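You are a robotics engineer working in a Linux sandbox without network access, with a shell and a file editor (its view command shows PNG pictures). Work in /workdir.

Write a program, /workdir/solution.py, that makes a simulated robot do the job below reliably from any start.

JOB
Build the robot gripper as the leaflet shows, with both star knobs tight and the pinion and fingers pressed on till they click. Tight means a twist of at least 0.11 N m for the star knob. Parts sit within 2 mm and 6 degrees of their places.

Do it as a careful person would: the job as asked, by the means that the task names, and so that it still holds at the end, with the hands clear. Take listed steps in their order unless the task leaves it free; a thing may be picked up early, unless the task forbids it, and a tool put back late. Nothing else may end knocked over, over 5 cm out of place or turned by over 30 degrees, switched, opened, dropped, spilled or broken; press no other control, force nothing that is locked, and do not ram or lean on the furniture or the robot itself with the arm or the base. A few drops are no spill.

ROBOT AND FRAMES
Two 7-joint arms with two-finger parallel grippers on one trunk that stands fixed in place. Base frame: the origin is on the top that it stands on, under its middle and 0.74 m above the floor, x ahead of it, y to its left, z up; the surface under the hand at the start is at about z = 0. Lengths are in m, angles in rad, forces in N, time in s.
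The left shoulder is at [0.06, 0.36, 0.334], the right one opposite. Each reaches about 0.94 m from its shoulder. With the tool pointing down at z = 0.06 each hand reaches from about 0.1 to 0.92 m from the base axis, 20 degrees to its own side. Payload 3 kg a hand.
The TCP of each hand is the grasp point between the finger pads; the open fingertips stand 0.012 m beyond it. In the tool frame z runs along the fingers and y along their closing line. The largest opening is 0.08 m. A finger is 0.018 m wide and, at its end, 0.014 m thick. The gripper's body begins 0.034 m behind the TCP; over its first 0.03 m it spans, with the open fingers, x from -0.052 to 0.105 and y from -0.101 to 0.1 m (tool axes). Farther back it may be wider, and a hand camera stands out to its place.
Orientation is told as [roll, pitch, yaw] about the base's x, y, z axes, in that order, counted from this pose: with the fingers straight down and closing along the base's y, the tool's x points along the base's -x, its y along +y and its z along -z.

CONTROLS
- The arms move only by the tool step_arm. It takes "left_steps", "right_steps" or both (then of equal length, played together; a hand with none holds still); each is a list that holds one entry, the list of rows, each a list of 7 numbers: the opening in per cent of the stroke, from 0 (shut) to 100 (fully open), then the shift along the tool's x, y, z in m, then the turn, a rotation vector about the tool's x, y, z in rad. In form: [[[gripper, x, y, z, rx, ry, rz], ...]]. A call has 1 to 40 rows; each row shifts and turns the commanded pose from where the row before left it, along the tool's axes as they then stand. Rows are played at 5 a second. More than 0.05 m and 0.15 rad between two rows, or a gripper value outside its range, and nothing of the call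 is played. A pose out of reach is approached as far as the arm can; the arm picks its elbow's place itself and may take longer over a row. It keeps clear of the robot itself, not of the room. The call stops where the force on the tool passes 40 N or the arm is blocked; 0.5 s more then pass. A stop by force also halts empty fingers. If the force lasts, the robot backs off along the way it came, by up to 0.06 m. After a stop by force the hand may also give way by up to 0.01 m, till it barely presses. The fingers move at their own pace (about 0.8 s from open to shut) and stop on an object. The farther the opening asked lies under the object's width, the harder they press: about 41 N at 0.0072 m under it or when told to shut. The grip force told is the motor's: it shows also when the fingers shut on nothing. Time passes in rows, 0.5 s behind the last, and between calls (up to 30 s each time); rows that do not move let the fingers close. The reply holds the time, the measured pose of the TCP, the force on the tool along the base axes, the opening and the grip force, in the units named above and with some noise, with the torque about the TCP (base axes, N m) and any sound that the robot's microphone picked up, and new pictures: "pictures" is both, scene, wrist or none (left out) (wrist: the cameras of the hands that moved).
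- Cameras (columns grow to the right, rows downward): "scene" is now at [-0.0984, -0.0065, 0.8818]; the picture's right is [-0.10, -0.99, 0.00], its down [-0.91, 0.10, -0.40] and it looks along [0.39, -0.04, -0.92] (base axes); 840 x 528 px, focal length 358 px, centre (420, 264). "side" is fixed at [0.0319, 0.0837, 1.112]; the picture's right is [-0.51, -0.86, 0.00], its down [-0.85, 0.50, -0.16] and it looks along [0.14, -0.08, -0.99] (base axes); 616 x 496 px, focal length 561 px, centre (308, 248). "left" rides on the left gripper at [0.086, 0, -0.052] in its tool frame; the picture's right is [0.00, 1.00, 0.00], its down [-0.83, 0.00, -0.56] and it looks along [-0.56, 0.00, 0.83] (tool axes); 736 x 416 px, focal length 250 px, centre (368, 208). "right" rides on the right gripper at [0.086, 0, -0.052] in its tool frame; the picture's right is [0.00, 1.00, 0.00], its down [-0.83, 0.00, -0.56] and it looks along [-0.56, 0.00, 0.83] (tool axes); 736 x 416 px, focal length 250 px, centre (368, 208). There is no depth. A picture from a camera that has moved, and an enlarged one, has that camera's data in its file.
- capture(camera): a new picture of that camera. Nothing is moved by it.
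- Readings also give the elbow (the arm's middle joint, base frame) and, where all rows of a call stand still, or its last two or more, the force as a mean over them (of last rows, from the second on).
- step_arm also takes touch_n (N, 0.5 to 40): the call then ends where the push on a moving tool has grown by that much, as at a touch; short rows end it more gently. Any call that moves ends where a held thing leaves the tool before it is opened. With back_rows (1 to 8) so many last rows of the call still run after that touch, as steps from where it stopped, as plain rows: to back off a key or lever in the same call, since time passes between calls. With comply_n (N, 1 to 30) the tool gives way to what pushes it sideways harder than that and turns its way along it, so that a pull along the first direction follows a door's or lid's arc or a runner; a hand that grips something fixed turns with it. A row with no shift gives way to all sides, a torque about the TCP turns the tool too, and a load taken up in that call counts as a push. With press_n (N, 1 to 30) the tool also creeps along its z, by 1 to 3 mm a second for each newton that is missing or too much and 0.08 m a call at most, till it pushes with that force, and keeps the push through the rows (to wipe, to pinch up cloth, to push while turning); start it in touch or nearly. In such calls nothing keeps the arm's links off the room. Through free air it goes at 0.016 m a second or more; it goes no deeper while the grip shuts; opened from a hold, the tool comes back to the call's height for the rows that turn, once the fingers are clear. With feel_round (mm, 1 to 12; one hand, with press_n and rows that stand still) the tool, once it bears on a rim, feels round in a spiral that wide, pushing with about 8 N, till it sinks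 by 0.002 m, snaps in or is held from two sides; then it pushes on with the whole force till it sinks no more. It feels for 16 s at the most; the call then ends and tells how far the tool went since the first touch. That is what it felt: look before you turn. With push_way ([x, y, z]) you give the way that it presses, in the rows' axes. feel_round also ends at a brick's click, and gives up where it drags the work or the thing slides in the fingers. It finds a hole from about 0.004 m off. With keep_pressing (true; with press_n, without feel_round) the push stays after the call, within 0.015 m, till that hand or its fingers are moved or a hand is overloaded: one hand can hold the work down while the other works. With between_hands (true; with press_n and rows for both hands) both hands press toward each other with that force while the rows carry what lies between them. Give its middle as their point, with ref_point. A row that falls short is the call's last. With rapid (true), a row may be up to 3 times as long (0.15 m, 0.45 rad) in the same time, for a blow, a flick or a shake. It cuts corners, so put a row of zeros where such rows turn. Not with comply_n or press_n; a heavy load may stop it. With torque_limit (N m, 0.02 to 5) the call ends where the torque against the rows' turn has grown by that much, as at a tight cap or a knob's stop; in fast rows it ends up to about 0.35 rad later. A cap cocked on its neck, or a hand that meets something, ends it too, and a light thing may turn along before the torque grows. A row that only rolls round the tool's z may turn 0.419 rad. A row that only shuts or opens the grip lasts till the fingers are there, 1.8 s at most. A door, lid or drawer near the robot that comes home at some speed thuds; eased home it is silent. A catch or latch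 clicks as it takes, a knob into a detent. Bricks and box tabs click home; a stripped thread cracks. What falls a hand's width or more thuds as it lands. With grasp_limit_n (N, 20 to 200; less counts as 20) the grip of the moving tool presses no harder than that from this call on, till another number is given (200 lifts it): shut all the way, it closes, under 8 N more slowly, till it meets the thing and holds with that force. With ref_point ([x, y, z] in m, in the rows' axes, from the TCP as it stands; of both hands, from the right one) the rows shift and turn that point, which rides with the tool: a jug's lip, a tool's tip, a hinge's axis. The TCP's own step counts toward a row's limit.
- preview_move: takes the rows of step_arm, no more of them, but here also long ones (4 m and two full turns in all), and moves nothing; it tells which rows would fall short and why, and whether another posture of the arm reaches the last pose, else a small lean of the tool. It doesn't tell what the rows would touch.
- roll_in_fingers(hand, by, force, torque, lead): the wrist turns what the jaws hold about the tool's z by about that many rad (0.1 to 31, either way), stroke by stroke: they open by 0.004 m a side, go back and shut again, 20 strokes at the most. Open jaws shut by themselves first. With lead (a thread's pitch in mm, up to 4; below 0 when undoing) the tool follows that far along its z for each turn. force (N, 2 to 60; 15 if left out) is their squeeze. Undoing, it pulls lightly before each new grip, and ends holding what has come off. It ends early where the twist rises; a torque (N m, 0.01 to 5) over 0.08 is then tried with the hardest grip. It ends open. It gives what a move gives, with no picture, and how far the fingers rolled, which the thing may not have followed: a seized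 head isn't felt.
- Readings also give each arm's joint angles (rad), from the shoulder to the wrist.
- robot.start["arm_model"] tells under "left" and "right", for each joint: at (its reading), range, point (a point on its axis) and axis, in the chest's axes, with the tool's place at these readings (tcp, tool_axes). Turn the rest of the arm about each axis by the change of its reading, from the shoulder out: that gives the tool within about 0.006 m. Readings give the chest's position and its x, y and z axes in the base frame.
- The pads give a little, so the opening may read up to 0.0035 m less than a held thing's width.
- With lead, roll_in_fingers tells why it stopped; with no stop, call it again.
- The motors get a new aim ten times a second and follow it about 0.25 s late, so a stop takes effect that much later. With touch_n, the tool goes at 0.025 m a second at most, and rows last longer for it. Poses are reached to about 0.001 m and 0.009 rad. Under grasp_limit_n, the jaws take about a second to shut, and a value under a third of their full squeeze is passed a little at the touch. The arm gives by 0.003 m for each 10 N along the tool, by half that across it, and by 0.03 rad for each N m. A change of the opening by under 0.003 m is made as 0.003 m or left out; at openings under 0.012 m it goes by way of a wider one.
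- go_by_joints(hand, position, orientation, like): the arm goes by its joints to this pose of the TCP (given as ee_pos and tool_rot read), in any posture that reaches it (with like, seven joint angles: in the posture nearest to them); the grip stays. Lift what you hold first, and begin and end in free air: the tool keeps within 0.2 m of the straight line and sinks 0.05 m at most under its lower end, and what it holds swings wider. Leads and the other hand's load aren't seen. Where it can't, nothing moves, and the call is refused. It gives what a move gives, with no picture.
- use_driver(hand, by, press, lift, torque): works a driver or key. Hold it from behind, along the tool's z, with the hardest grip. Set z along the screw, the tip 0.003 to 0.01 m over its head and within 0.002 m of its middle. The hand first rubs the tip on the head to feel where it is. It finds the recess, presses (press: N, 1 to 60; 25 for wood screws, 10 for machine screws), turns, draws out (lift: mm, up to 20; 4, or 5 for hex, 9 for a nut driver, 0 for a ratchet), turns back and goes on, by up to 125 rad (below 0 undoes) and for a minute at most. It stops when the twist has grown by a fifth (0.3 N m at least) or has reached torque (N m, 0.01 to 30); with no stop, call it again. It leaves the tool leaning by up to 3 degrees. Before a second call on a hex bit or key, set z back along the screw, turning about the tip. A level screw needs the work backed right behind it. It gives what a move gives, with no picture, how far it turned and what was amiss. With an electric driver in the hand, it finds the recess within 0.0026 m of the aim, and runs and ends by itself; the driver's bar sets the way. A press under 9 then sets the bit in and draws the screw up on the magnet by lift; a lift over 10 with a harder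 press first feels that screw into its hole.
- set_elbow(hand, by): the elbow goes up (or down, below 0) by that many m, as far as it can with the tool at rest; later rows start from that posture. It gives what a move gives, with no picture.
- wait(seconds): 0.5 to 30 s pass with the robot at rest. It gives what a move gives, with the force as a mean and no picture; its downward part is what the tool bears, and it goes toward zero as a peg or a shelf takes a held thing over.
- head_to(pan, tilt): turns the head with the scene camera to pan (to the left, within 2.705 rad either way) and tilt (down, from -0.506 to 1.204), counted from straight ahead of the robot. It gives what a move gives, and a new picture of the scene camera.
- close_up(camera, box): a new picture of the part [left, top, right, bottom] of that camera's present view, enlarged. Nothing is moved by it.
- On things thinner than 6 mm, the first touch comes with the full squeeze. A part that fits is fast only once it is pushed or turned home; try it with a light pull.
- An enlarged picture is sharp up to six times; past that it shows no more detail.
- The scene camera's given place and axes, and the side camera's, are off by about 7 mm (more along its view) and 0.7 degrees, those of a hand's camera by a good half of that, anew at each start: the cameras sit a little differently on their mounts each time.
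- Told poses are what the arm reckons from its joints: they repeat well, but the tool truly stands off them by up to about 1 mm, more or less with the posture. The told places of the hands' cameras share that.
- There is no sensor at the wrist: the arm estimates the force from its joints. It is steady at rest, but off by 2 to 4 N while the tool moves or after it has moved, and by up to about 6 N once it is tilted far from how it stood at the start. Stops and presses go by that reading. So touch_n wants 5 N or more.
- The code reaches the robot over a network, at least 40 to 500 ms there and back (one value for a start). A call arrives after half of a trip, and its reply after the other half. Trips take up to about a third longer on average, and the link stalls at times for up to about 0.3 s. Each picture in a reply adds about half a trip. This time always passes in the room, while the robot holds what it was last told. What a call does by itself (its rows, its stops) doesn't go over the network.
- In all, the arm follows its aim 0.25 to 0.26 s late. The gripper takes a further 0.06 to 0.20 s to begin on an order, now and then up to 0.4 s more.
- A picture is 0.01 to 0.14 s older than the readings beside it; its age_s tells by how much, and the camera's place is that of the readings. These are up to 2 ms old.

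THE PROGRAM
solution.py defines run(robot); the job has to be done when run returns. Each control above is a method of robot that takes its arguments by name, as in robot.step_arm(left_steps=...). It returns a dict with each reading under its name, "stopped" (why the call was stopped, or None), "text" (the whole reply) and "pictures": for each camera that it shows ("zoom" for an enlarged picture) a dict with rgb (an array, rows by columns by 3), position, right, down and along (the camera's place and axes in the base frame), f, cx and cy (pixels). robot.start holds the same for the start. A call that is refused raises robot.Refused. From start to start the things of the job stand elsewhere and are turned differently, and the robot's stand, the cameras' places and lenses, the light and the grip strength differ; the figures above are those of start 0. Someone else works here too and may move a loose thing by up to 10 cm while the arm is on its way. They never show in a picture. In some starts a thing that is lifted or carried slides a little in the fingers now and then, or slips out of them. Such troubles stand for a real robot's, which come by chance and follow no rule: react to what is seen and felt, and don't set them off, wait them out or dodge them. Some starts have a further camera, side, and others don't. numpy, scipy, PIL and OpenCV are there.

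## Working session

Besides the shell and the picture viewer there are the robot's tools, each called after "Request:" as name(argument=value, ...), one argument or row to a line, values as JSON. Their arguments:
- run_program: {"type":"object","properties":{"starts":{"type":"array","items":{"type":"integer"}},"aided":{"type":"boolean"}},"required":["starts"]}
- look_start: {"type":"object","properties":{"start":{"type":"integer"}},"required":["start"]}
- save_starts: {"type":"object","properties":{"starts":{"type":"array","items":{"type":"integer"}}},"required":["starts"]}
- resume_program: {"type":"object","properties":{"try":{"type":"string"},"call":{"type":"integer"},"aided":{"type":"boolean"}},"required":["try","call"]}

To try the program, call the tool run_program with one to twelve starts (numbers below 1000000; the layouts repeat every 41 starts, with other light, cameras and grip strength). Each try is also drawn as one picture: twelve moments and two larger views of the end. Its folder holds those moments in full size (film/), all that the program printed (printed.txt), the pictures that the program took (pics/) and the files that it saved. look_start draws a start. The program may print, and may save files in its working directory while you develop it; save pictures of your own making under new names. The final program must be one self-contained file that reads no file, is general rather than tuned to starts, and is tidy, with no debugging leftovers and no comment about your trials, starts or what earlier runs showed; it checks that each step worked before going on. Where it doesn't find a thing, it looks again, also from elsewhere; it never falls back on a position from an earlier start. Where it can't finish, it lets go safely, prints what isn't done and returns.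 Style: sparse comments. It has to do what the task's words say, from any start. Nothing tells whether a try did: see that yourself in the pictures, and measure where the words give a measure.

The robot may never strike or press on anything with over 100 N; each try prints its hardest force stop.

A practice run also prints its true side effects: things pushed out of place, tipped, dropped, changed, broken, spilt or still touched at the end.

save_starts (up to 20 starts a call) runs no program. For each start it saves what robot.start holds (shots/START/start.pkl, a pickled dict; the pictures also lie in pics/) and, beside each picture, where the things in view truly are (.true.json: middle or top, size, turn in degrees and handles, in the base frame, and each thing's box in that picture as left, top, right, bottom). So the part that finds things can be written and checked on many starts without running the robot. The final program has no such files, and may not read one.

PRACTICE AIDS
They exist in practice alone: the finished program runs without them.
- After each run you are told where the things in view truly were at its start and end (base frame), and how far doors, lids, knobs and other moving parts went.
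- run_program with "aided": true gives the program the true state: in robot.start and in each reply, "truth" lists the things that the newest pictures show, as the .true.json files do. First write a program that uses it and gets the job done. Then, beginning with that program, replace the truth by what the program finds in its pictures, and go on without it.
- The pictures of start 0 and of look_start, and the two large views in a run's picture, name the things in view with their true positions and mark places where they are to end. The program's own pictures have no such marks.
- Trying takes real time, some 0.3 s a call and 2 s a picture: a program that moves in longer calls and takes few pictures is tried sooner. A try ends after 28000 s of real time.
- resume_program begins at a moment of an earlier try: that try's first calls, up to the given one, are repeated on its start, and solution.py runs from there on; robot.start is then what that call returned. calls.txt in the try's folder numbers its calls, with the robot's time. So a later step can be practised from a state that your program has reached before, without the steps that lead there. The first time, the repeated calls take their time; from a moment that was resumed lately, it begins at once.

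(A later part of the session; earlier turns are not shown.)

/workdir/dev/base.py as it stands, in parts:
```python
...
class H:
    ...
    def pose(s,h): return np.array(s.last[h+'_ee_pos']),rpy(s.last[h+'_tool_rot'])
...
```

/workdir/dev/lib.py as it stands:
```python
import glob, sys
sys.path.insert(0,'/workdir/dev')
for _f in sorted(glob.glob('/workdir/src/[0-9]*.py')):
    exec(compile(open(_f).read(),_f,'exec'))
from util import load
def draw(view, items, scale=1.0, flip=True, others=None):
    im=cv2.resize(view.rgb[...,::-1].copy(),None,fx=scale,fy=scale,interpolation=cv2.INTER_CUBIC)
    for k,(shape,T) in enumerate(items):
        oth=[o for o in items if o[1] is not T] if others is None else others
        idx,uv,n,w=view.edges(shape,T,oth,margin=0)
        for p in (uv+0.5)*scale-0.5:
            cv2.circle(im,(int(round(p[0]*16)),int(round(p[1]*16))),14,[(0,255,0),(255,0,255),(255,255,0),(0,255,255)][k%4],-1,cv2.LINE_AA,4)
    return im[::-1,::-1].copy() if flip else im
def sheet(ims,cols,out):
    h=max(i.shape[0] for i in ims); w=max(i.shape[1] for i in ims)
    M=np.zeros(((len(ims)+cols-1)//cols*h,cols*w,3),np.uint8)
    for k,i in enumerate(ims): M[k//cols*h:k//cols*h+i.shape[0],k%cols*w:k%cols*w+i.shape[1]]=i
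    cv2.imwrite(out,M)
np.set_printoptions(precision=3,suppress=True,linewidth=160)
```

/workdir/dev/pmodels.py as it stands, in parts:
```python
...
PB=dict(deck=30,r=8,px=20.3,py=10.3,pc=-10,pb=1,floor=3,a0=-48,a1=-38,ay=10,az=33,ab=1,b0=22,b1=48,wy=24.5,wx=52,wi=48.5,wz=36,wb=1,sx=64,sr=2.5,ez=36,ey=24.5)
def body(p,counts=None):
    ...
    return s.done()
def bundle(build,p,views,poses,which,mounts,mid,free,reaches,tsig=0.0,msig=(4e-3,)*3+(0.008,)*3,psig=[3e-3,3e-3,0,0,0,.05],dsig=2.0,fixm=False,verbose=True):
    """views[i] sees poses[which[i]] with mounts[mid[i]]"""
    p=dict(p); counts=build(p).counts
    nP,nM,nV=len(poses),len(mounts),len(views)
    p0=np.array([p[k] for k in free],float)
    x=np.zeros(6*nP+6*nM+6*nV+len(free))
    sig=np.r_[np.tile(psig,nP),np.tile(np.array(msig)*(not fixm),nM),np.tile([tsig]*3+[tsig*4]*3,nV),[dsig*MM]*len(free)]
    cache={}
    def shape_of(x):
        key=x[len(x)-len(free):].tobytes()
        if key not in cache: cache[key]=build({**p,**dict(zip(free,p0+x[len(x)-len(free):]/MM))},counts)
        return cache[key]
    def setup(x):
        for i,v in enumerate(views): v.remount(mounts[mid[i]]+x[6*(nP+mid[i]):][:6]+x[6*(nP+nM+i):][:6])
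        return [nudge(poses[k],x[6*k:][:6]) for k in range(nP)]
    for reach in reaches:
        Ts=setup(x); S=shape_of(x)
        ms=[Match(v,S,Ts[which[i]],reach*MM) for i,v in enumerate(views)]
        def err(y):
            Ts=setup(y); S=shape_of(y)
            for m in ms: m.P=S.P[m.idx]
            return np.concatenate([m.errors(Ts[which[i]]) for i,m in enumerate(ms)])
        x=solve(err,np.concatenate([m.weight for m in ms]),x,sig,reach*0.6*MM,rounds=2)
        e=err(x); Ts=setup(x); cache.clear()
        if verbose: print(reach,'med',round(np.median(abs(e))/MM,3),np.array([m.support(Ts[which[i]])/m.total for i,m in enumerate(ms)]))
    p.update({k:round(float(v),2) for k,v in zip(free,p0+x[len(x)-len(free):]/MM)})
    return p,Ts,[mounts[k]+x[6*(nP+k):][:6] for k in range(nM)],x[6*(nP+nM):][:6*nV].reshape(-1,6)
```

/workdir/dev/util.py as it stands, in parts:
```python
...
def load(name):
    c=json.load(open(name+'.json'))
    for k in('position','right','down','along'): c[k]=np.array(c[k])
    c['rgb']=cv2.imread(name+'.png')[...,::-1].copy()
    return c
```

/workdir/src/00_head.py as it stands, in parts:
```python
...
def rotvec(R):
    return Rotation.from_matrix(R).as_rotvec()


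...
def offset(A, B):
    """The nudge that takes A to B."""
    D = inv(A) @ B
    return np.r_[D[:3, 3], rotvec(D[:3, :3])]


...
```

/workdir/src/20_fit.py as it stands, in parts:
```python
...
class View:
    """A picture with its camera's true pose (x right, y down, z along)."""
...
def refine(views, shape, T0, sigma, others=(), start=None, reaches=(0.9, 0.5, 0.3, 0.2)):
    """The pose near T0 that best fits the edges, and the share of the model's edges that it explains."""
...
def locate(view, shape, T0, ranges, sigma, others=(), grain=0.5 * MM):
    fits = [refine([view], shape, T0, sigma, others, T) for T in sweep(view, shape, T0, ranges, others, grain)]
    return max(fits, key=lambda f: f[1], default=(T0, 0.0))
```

```bash
cd /workdir/dev; cat > t2.py <<'E'
from pmodels import *
import pickle
D='/workdir/runs/010_start0/'
raw=[load(D+f'body_{i}') for i in range(7)]
vs=[View(c) for c in raw]
for c,v in zip(raw,vs):
    tool=pose(c['ee'],Rotation.from_euler('xyz',c['rot']).as_matrix()@DOWN)
    C=inv(tool)@v.told
    print(C[:3,3]*1000,rotvec(C[:3,:3]),c['f'],c['q'])
S=body(PB); T0=at(396,-115,0,np.radians(-116))
ms=[]
for v in vs:
    T,q=locate(v,S,T0,[.006,.006,.003,0,0,.02],[.005,.005,.005,0,0,.02])
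    ms.append(offset(v.told,T0@inv(T)@v.T))
m=np.mean(ms,0); print(m*1000)
p,Ts,M,tv=bundle(body,PB,vs,[T0],[0]*7,[m],[0]*7,[],[1.2,.8],tsig=0.0005)
p,Ts,M,tv=bundle(body,PB,vs,Ts,[0]*7,M,[0]*7,[k for k in PB if k not in('ey',)],[1.2,.8,.5,.3,.2],tsig=0.0005)
print(p,offset(T0,Ts[0])*1000,M[0]*1000);print(tv*1000)
pickle.dump((p,Ts,M),open('body.pkl','wb'))
S=body(p)
sheet([draw(v,[(S,Ts[0])],1.3) for v in vs[1:5]],2,'/workdir/v/a.png')
print('steps')
for i in range(9):
    c=load(D+f'step_{i}'); v=View(c,M[0])
    T,q=refine([v],S,Ts[0],[.003]*3+[.02]*3)
    C=Ts[0]@inv(T)@v.T
    tool=C@inv(v.T)@pose(c['ee'])
    print(c['ee'],c['rot'],(tool[:3,3]-c['ee'])*1000,rotvec(tool[:3,:3])*1000,round(q,2))
E
python3 t2.py
```

```text
[ 86.649  -0.393 -51.699] [-0.466 -0.468  1.52 ] 644.8 [-0.798, -0.302, 1.504, 2.697, 0.606, 0.552, 2.072]
[ 86.907  -0.329 -51.935] [-0.466 -0.467  1.52 ] 734.6 [-1.026, -0.281, 1.831, 2.615, 0.555, 0.525, 1.515]
[ 86.538   0.061 -52.2  ] [-0.467 -0.465  1.521] 692.1 [-1.079, -0.113, 1.831, 2.716, 0.286, 0.408, 0.948]
[ 86.749   0.424 -51.927] [-0.468 -0.466  1.521] 526.3 [-1.566, -0.281, 2.201, 2.463, 0.44, 0.557, -0.026]
[ 86.5     0.198 -51.935] [-0.47  -0.467  1.52 ] 768.5 [-1.56, 0.145, 2.136, 2.702, -0.25, 0.525, -0.318]
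[ 86.166   0.361 -52.613] [-0.469 -0.467  1.52 ] 695.7 [-1.33, -0.021, 1.934, 2.695, 0.044, 0.442, -1.236]
[ 85.937   0.035 -52.172] [-0.469 -0.471  1.519] 592.5 [-1.309, 0.063, 2.0, 2.723, -0.126, 0.447, -1.796]
[-0.345  2.808  1.966 -0.003  0.793 -1.161]
1.2 med 0.326 [0.26  0.212 0.323 0.206 0.365 0.167 0.227]
0.8 med 0.228 [0.338 0.369 0.363 0.246 0.44  0.25  0.251]
1.2 med 0.299 [0.329 0.244 0.257 0.342 0.32  0.273 0.253]
0.8 med 0.216 [0.396 0.276 0.325 0.414 0.387 0.309 0.311]
0.5 med 0.123 [0.423 0.314 0.367 0.457 0.424 0.337 0.344]
0.3 med 0.112 [0.424 0.324 0.404 0.469 0.421 0.344 0.351]
0.2 med 0.104 [0.419 0.333 0.453 0.471 0.417 0.345 0.348]
{'deck': 30.1, 'r': 5.99, 'px': 20.33, 'py': 10.47, 'pc': -9.96, 'pb': 1.14, 'floor': 3.0, 'a0': -47.94, 'a1': -37.83, 'ay': 10.13, 'az': 34.34, 'ab': 0.94, 'b0': 22.24, 'b1': 47.97, 'wy': 24.64, 'wx': 51.98, 'wi': 48.28, 'wz': 36.4, 'wb': 1.2, 'sx': 64.24, 'sr': 2.44, 'ez': 37.13, 'ey': 24.5} [0.276 0.703 0.    0.    0.    0.931] [-1.646  4.155  1.603  4.758  7.648  1.032]
[[ 0.047  0.115 -0.322 -0.162  1.357 -0.196]
 [-0.054 -0.157 -0.558 -1.384 -1.299 -0.097]
 [ 0.174  0.533  0.141  0.374 -0.233 -0.115]
 [-0.068 -0.168  0.133 -0.543  0.037 -0.21 ]
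 [-0.113 -0.163 -0.181 -0.682 -0.088 -0.032]
 [-0.143 -0.371  0.122 -0.308  0.076 -0.398]
 [ 0.147  0.23   0.651  3.015  0.36   1.246]]
steps
[0.4208, -0.1269, 0.1188] [-0.005, -0.003, -0.45] [-1.262  0.709  0.528] [ -8.299 -13.723  -0.28 ] 0.32
[0.4208, -0.1268, 0.1188] [-0.005, -0.003, -0.449] [-1.332  0.799  0.59 ] [ -9.253 -14.246  -0.327] 0.33
[0.4208, -0.1268, 0.1188] [-0.005, -0.003, -0.449] [-1.452  0.855  0.619] [-10.048 -15.603  -0.353] 0.33
[0.42, -0.1266, 0.1187] [-0.005, -0.003, -0.449] [-2.247  1.296  0.542] [-14.656 -27.014  -0.56 ] 0.37
[0.42, -0.1266, 0.1187] [-0.005, -0.003, -0.449] [-2.142  1.213  0.527] [-13.617 -25.565  -0.498] 0.36
[0.4199, -0.1258, 0.1187] [-0.005, -0.003, -0.449] [-1.078  0.728  0.32 ] [ -7.313 -14.144  -0.995] 0.34
[0.4199, -0.1257, 0.1187] [-0.005, -0.003, -0.449] [-1.015  0.657  0.293] [ -6.222 -13.151  -1.24 ] 0.33
[0.4199, -0.1257, 0.1187] [-0.005, -0.003, -0.449] [-1.381  0.839  0.439] [ -8.508 -17.8    -0.734] 0.35
[0.4199, -0.1249, 0.1188] [-0.005, -0.003, -0.449] [-1.544  1.071  0.432] [-10.769 -19.179  -0.106] 0.34
```

View /workdir/v/a.png

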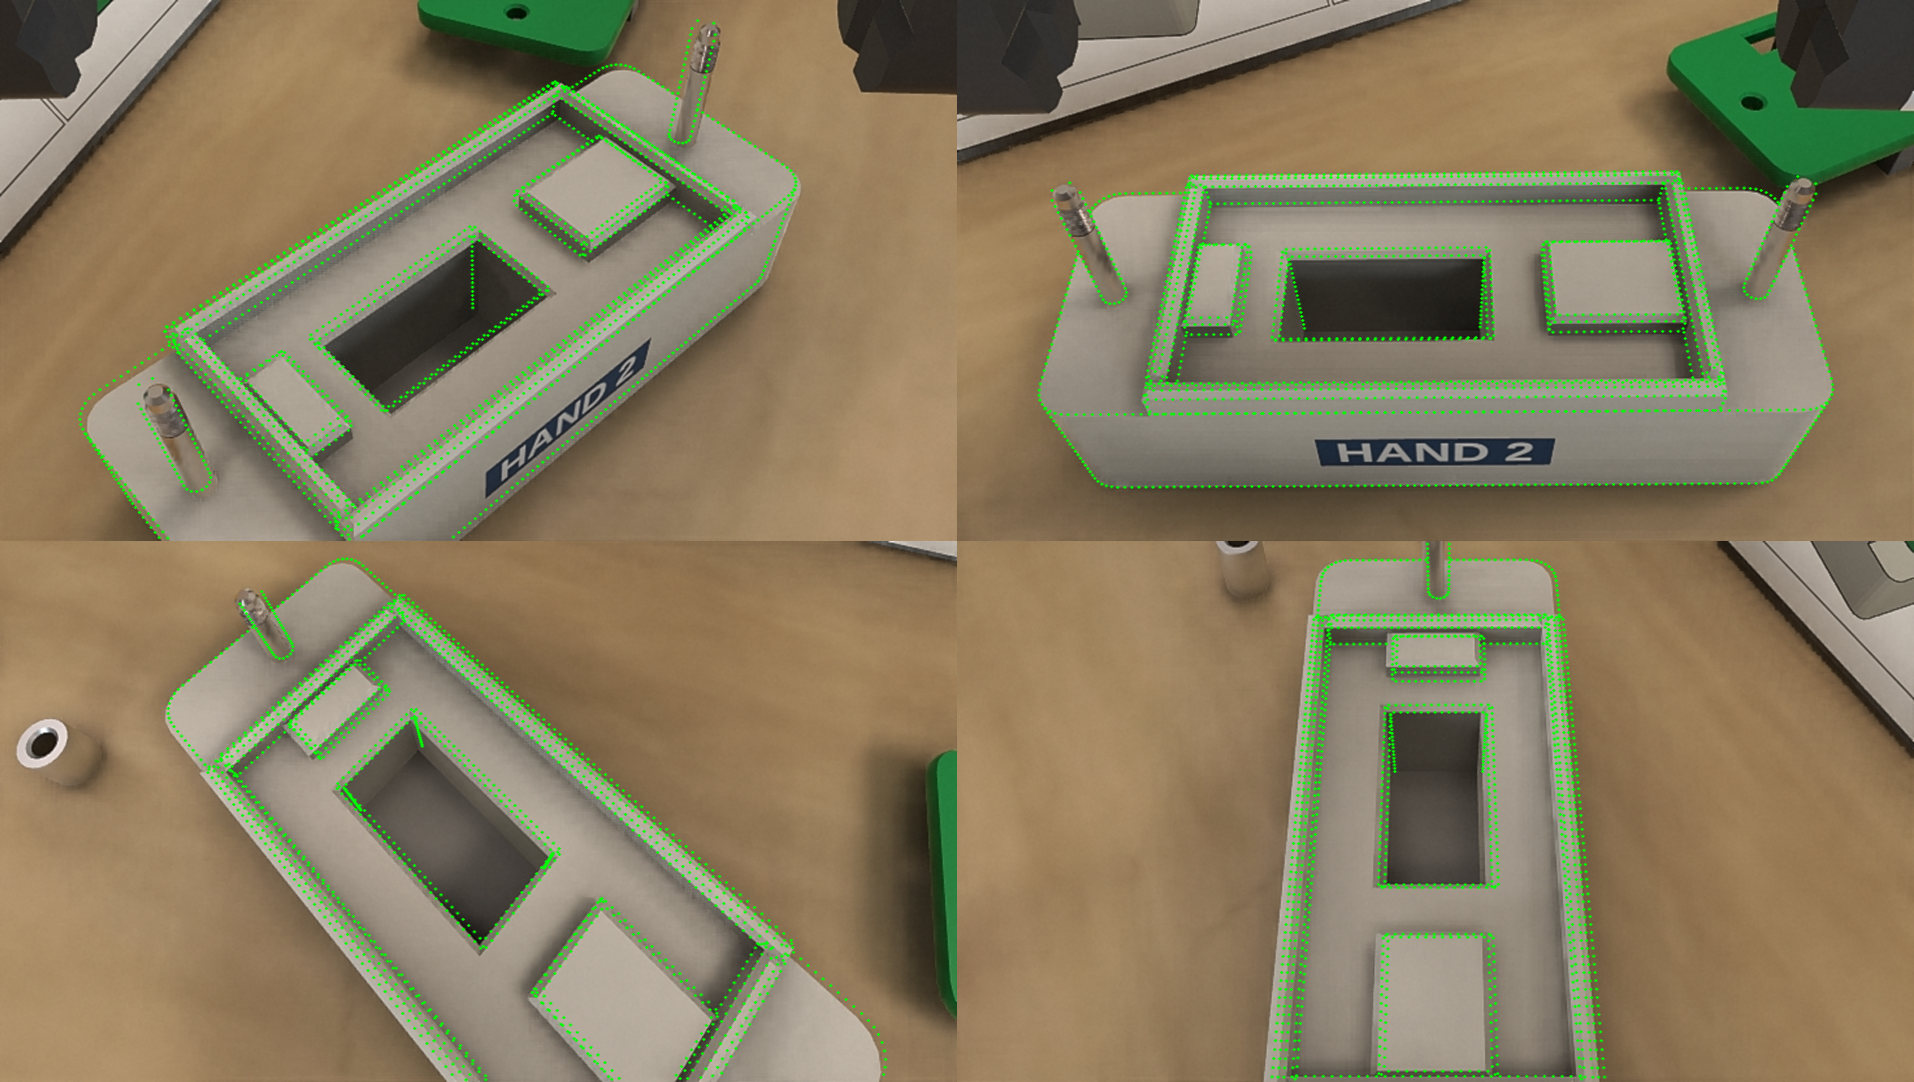

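```bash
cd /workdir/dev; python3 - <<'E'
s=open('pmodels.py').read()
s=s.replace("fixm=False,verbose=True):","fixm=False,verbose=True,seen=None):")
s=s.replace("    cache={}\n","""    cache={}
    if seen is not None:
        for i,v in enumerate(views): x[6*(nP+nM+i):][:6]=offset(v.told,poses[which[i]]@inv(seen[i])@v.T)-mounts[mid[i]]
""")
open('pmodels.py','w').write(s)
E
cat > t2.py <<'E'
from pmodels import *
import pickle
D='/workdir/runs/010_start0/'
raw=[load(D+f'body_{i}') for i in range(7)]
vs=[View(c) for c in raw]
p={**PB,'r':6,'az':34,'wz':36.4,'ez':36.4,'wi':48.3}
S=body(p); T0=at(396,-115,0,np.radians(-116))
ms=[];seen=[]
for v in vs:
    T,q=locate(v,S,T0,[.006,.006,.004,0,0,.02],[.005,.005,.005,.01,.01,.02])
    ms.append(offset(v.told,T0@inv(T)@v.T)); seen.append(T); print(q,ms[-1]*1000)
m=np.mean(ms,0); print(m*1000)
p,Ts,M,tv=bundle(body,p,vs,[T0],[0]*7,[m],[0]*7,[k for k in PB if k not in('ey',)],[.5,.8,.5,.4,.3,.2],tsig=0.0005,seen=seen)
print(p,offset(T0,Ts[0])*1000,M[0]*1000);print(tv*1000)
pickle.dump((p,Ts,M),open('body.pkl','wb'))
S=body(p)
sheet([draw(v,[(S,Ts[0])],1.3) for v in vs[1:5]],2,'/workdir/v/a.png')
print('steps')
for i in range(9):
    c=load(D+f'step_{i}'); v=View(c,M[0])
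    T,q=locate(v,S,Ts[0],[.002,.002,.002,0,0,0],[.003]*3+[.003]*3)
    tool=pose(c['ee'],Rotation.from_euler('xyz',c['rot']).as_matrix()@DOWN)
    print(c['ee'],c['rot'],(inv(tool)@v.told)[:3,3]*1000,offset(Ts[0],T)*1000,round(q,2))
E
python3 t2.py
```

```text
0.5019864589284312 [-1.087  3.597  1.494  3.612  8.613  2.966]
0.45142424431523814 [-0.877  4.127  1.627  3.399  6.465  1.831]
0.37512952044137254 [  0.221   1.641   2.47  -10.386   0.574   2.949]
0.5268951563344502 [-1.499  3.375  1.878 -2.286  5.461  0.33 ]
0.49471357615702577 [-2.12   3.694  1.877  2.588  6.786  0.563]
0.4304573208451839 [-2.316  3.36   1.88   4.729  6.337  1.005]
0.4629651987658412 [-2.352  2.566  1.424  3.286  9.988  4.09 ]
[-1.433  3.194  1.807  0.706  6.318  1.962]
0.5 med 0.049 [0.745 0.647 0.559 0.706 0.726 0.635 0.686]
0.8 med 0.039 [0.762 0.704 0.663 0.728 0.755 0.69  0.713]
0.5 med 0.032 [0.77  0.71  0.677 0.742 0.77  0.705 0.739]
0.4 med 0.03 [0.77  0.711 0.683 0.749 0.77  0.709 0.748]
0.3 med 0.03 [0.772 0.71  0.683 0.749 0.768 0.711 0.75 ]
0.2 med 0.029 [0.773 0.71  0.683 0.749 0.769 0.711 0.75 ]
{'deck': 28.68, 'r': 7.04, 'px': 20.31, 'py': 10.32, 'pc': -9.99, 'pb': 1.23, 'floor': 3.0, 'a0': -48.44, 'a1': -37.39, 'ay': 10.33, 'az': 33.69, 'ab': 1.21, 'b0': 21.92, 'b1': 48.43, 'wy': 24.26, 'wx': 52.0, 'wi': 48.29, 'wz': 35.71, 'wb': 1.23, 'sx': 63.92, 'sr': 2.48, 'ez': 35.66, 'ey': 24.5} [ 0.355 -0.528  0.     0.     0.     0.637] [-1.569  2.645  2.754  1.657  7.384  1.329]
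[[ 0.056 -0.019 -0.194 -1.618  0.548  0.263]
 [-0.032  0.235 -0.132 -1.756  0.195  0.308]
 [ 0.079 -0.055 -0.132 -1.017 -0.332 -0.512]
 [-0.133  0.027  0.002  0.005 -0.069 -0.099]
 [-0.051 -0.226  0.186 -0.609 -0.149 -0.274]
 [ 0.011  0.096  0.174  2.234 -0.989 -0.698]
 [ 0.067 -0.067  0.111  2.819  0.862  0.972]]
steps
[0.4208, -0.1269, 0.1188] [-0.005, -0.003, -0.45] [ 86.786   0.167 -51.762] [-0.191 -0.069 -0.248 -1.556  1.116  0.111] 0.67
[0.4208, -0.1268, 0.1188] [-0.005, -0.003, -0.449] [ 86.742   0.164 -51.762] [-0.204 -0.048 -0.266 -1.506  1.116  0.119] 0.68
[0.4208, -0.1268, 0.1188] [-0.005, -0.003, -0.449] [ 86.742   0.164 -51.762] [-0.218 -0.046 -0.258 -1.527  1.027  0.124] 0.67
[0.42, -0.1266, 0.1187] [-0.005, -0.003, -0.449] [ 87.058  -0.101 -52.062] [-0.073 -0.176  0.01  -1.014  0.42   0.304] 0.68
[0.42, -0.1266, 0.1187] [-0.005, -0.003, -0.449] [ 87.058  -0.101 -52.062] [-0.067 -0.173  0.011 -1.007  0.472  0.317] 0.68
[0.4199, -0.1258, 0.1187] [-0.005, -0.003, -0.449] [ 87.102  -0.01  -51.962] [ 0.041 -0.315 -0.058 -1.025  0.709  0.418] 0.69
[0.4199, -0.1257, 0.1187] [-0.005, -0.003, -0.449] [ 87.058  -0.1   -51.962] [ 0.068 -0.296 -0.071 -1.018  0.684  0.378] 0.69
[0.4199, -0.1257, 0.1187] [-0.005, -0.003, -0.449] [ 87.058  -0.1   -51.962] [ 0.054 -0.299 -0.065 -1.007  0.736  0.423] 0.68
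[0.4199, -0.1249, 0.1188] [-0.005, -0.003, -0.449] [ 86.965   0.167 -51.863] [ 0.032 -0.254 -0.032 -1.29   0.577  0.208] 0.68
```

View /workdir/v/a.png

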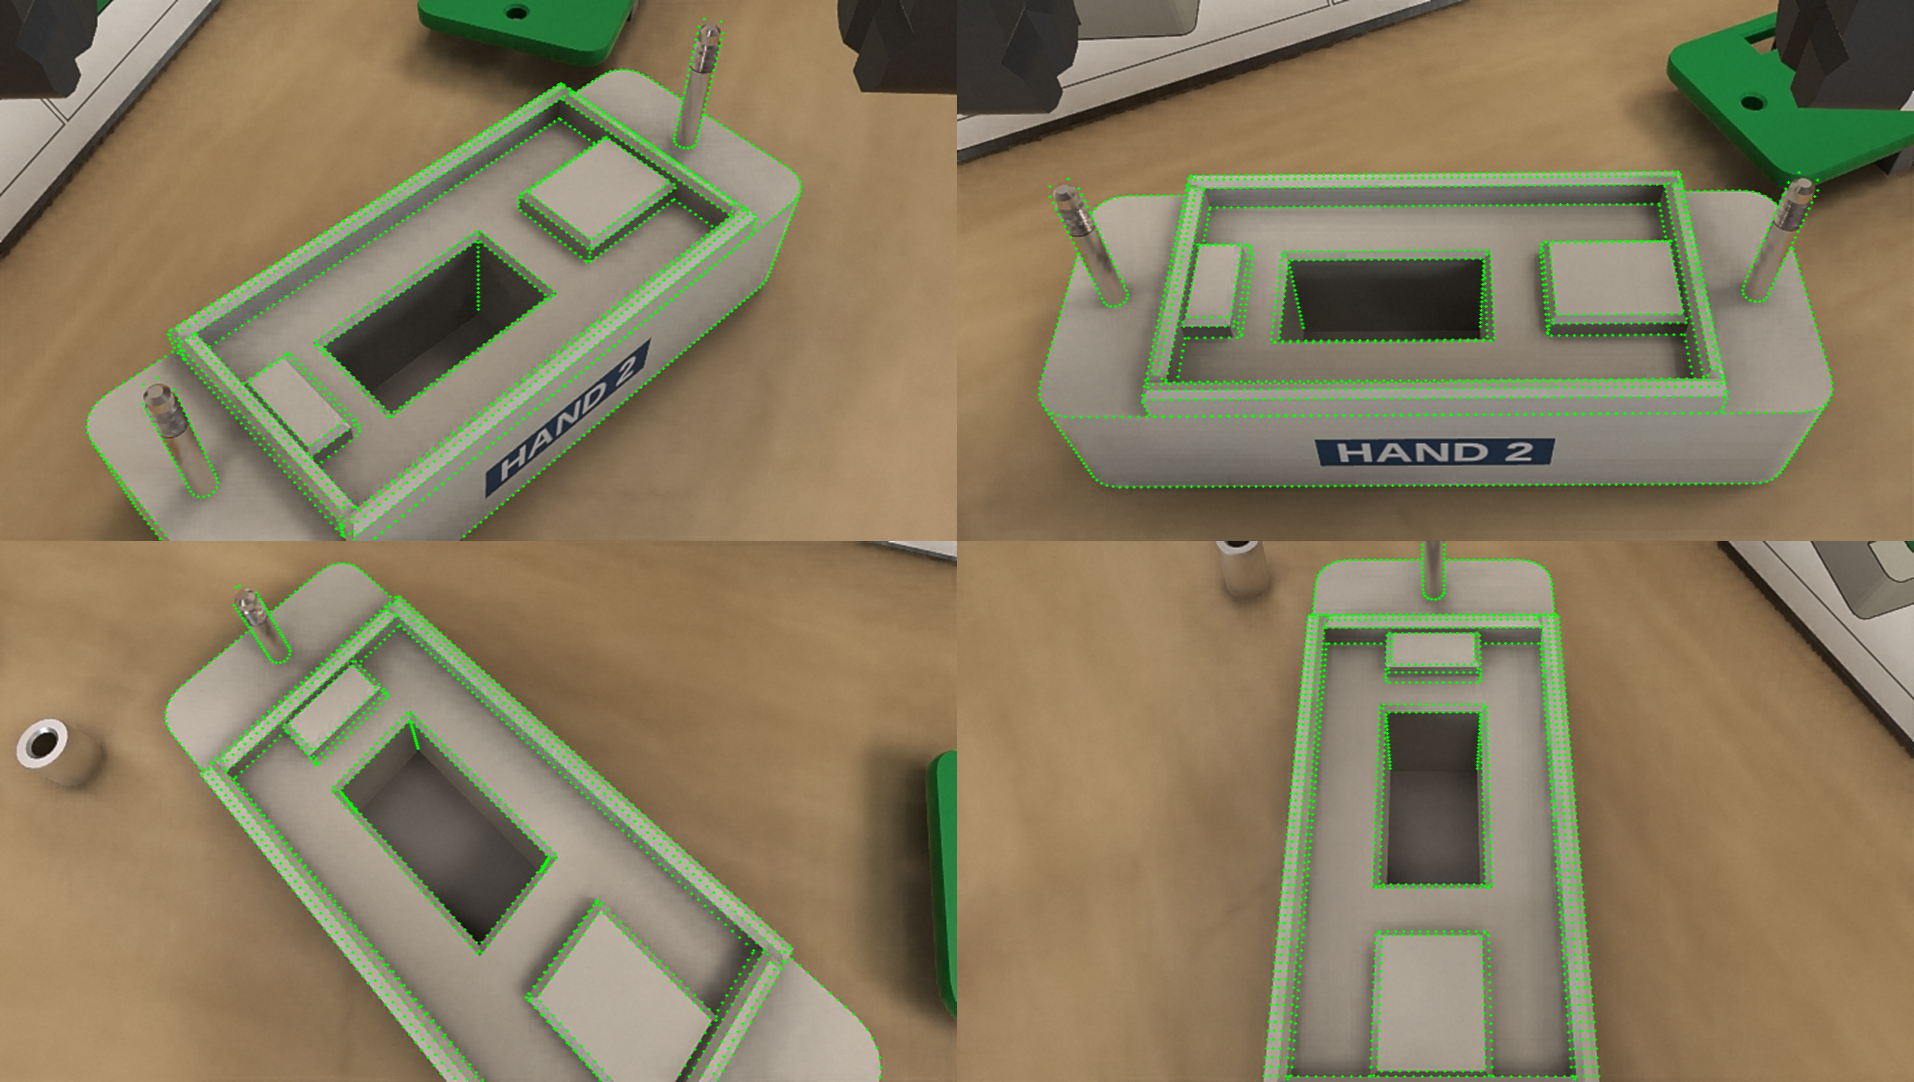

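```bash
cd /workdir/runs/010_start0; python3 - <<'E'
import cv2,numpy as np
def L(n,g=1):
    im=cv2.imread(n+'.png')[::-1,::-1]/255.
    return (im**g*255).astype(np.uint8)
rows=[np.hstack([L(f'{n}_{k}',g)[30:390,188:548] for k in range(4)]) for n,g in(('pinion',1),('knob',0.55),('spacer',1))]
cv2.imwrite('../../v/a.png',cv2.resize(np.vstack(rows),None,fx=1.25,fy=1.25,interpolation=cv2.INTER_CUBIC))
cv2.imwrite('../../v/b.png',np.vstack([np.hstack([L('jaw_0',.6),L('jaw_1',.6)]),np.hstack([L('jaw_2',.6),L('jaw_3',.6)]),np.hstack([L('cover_0'),L('rack_0',.8)])]))
E
```

```text
(no output)
```

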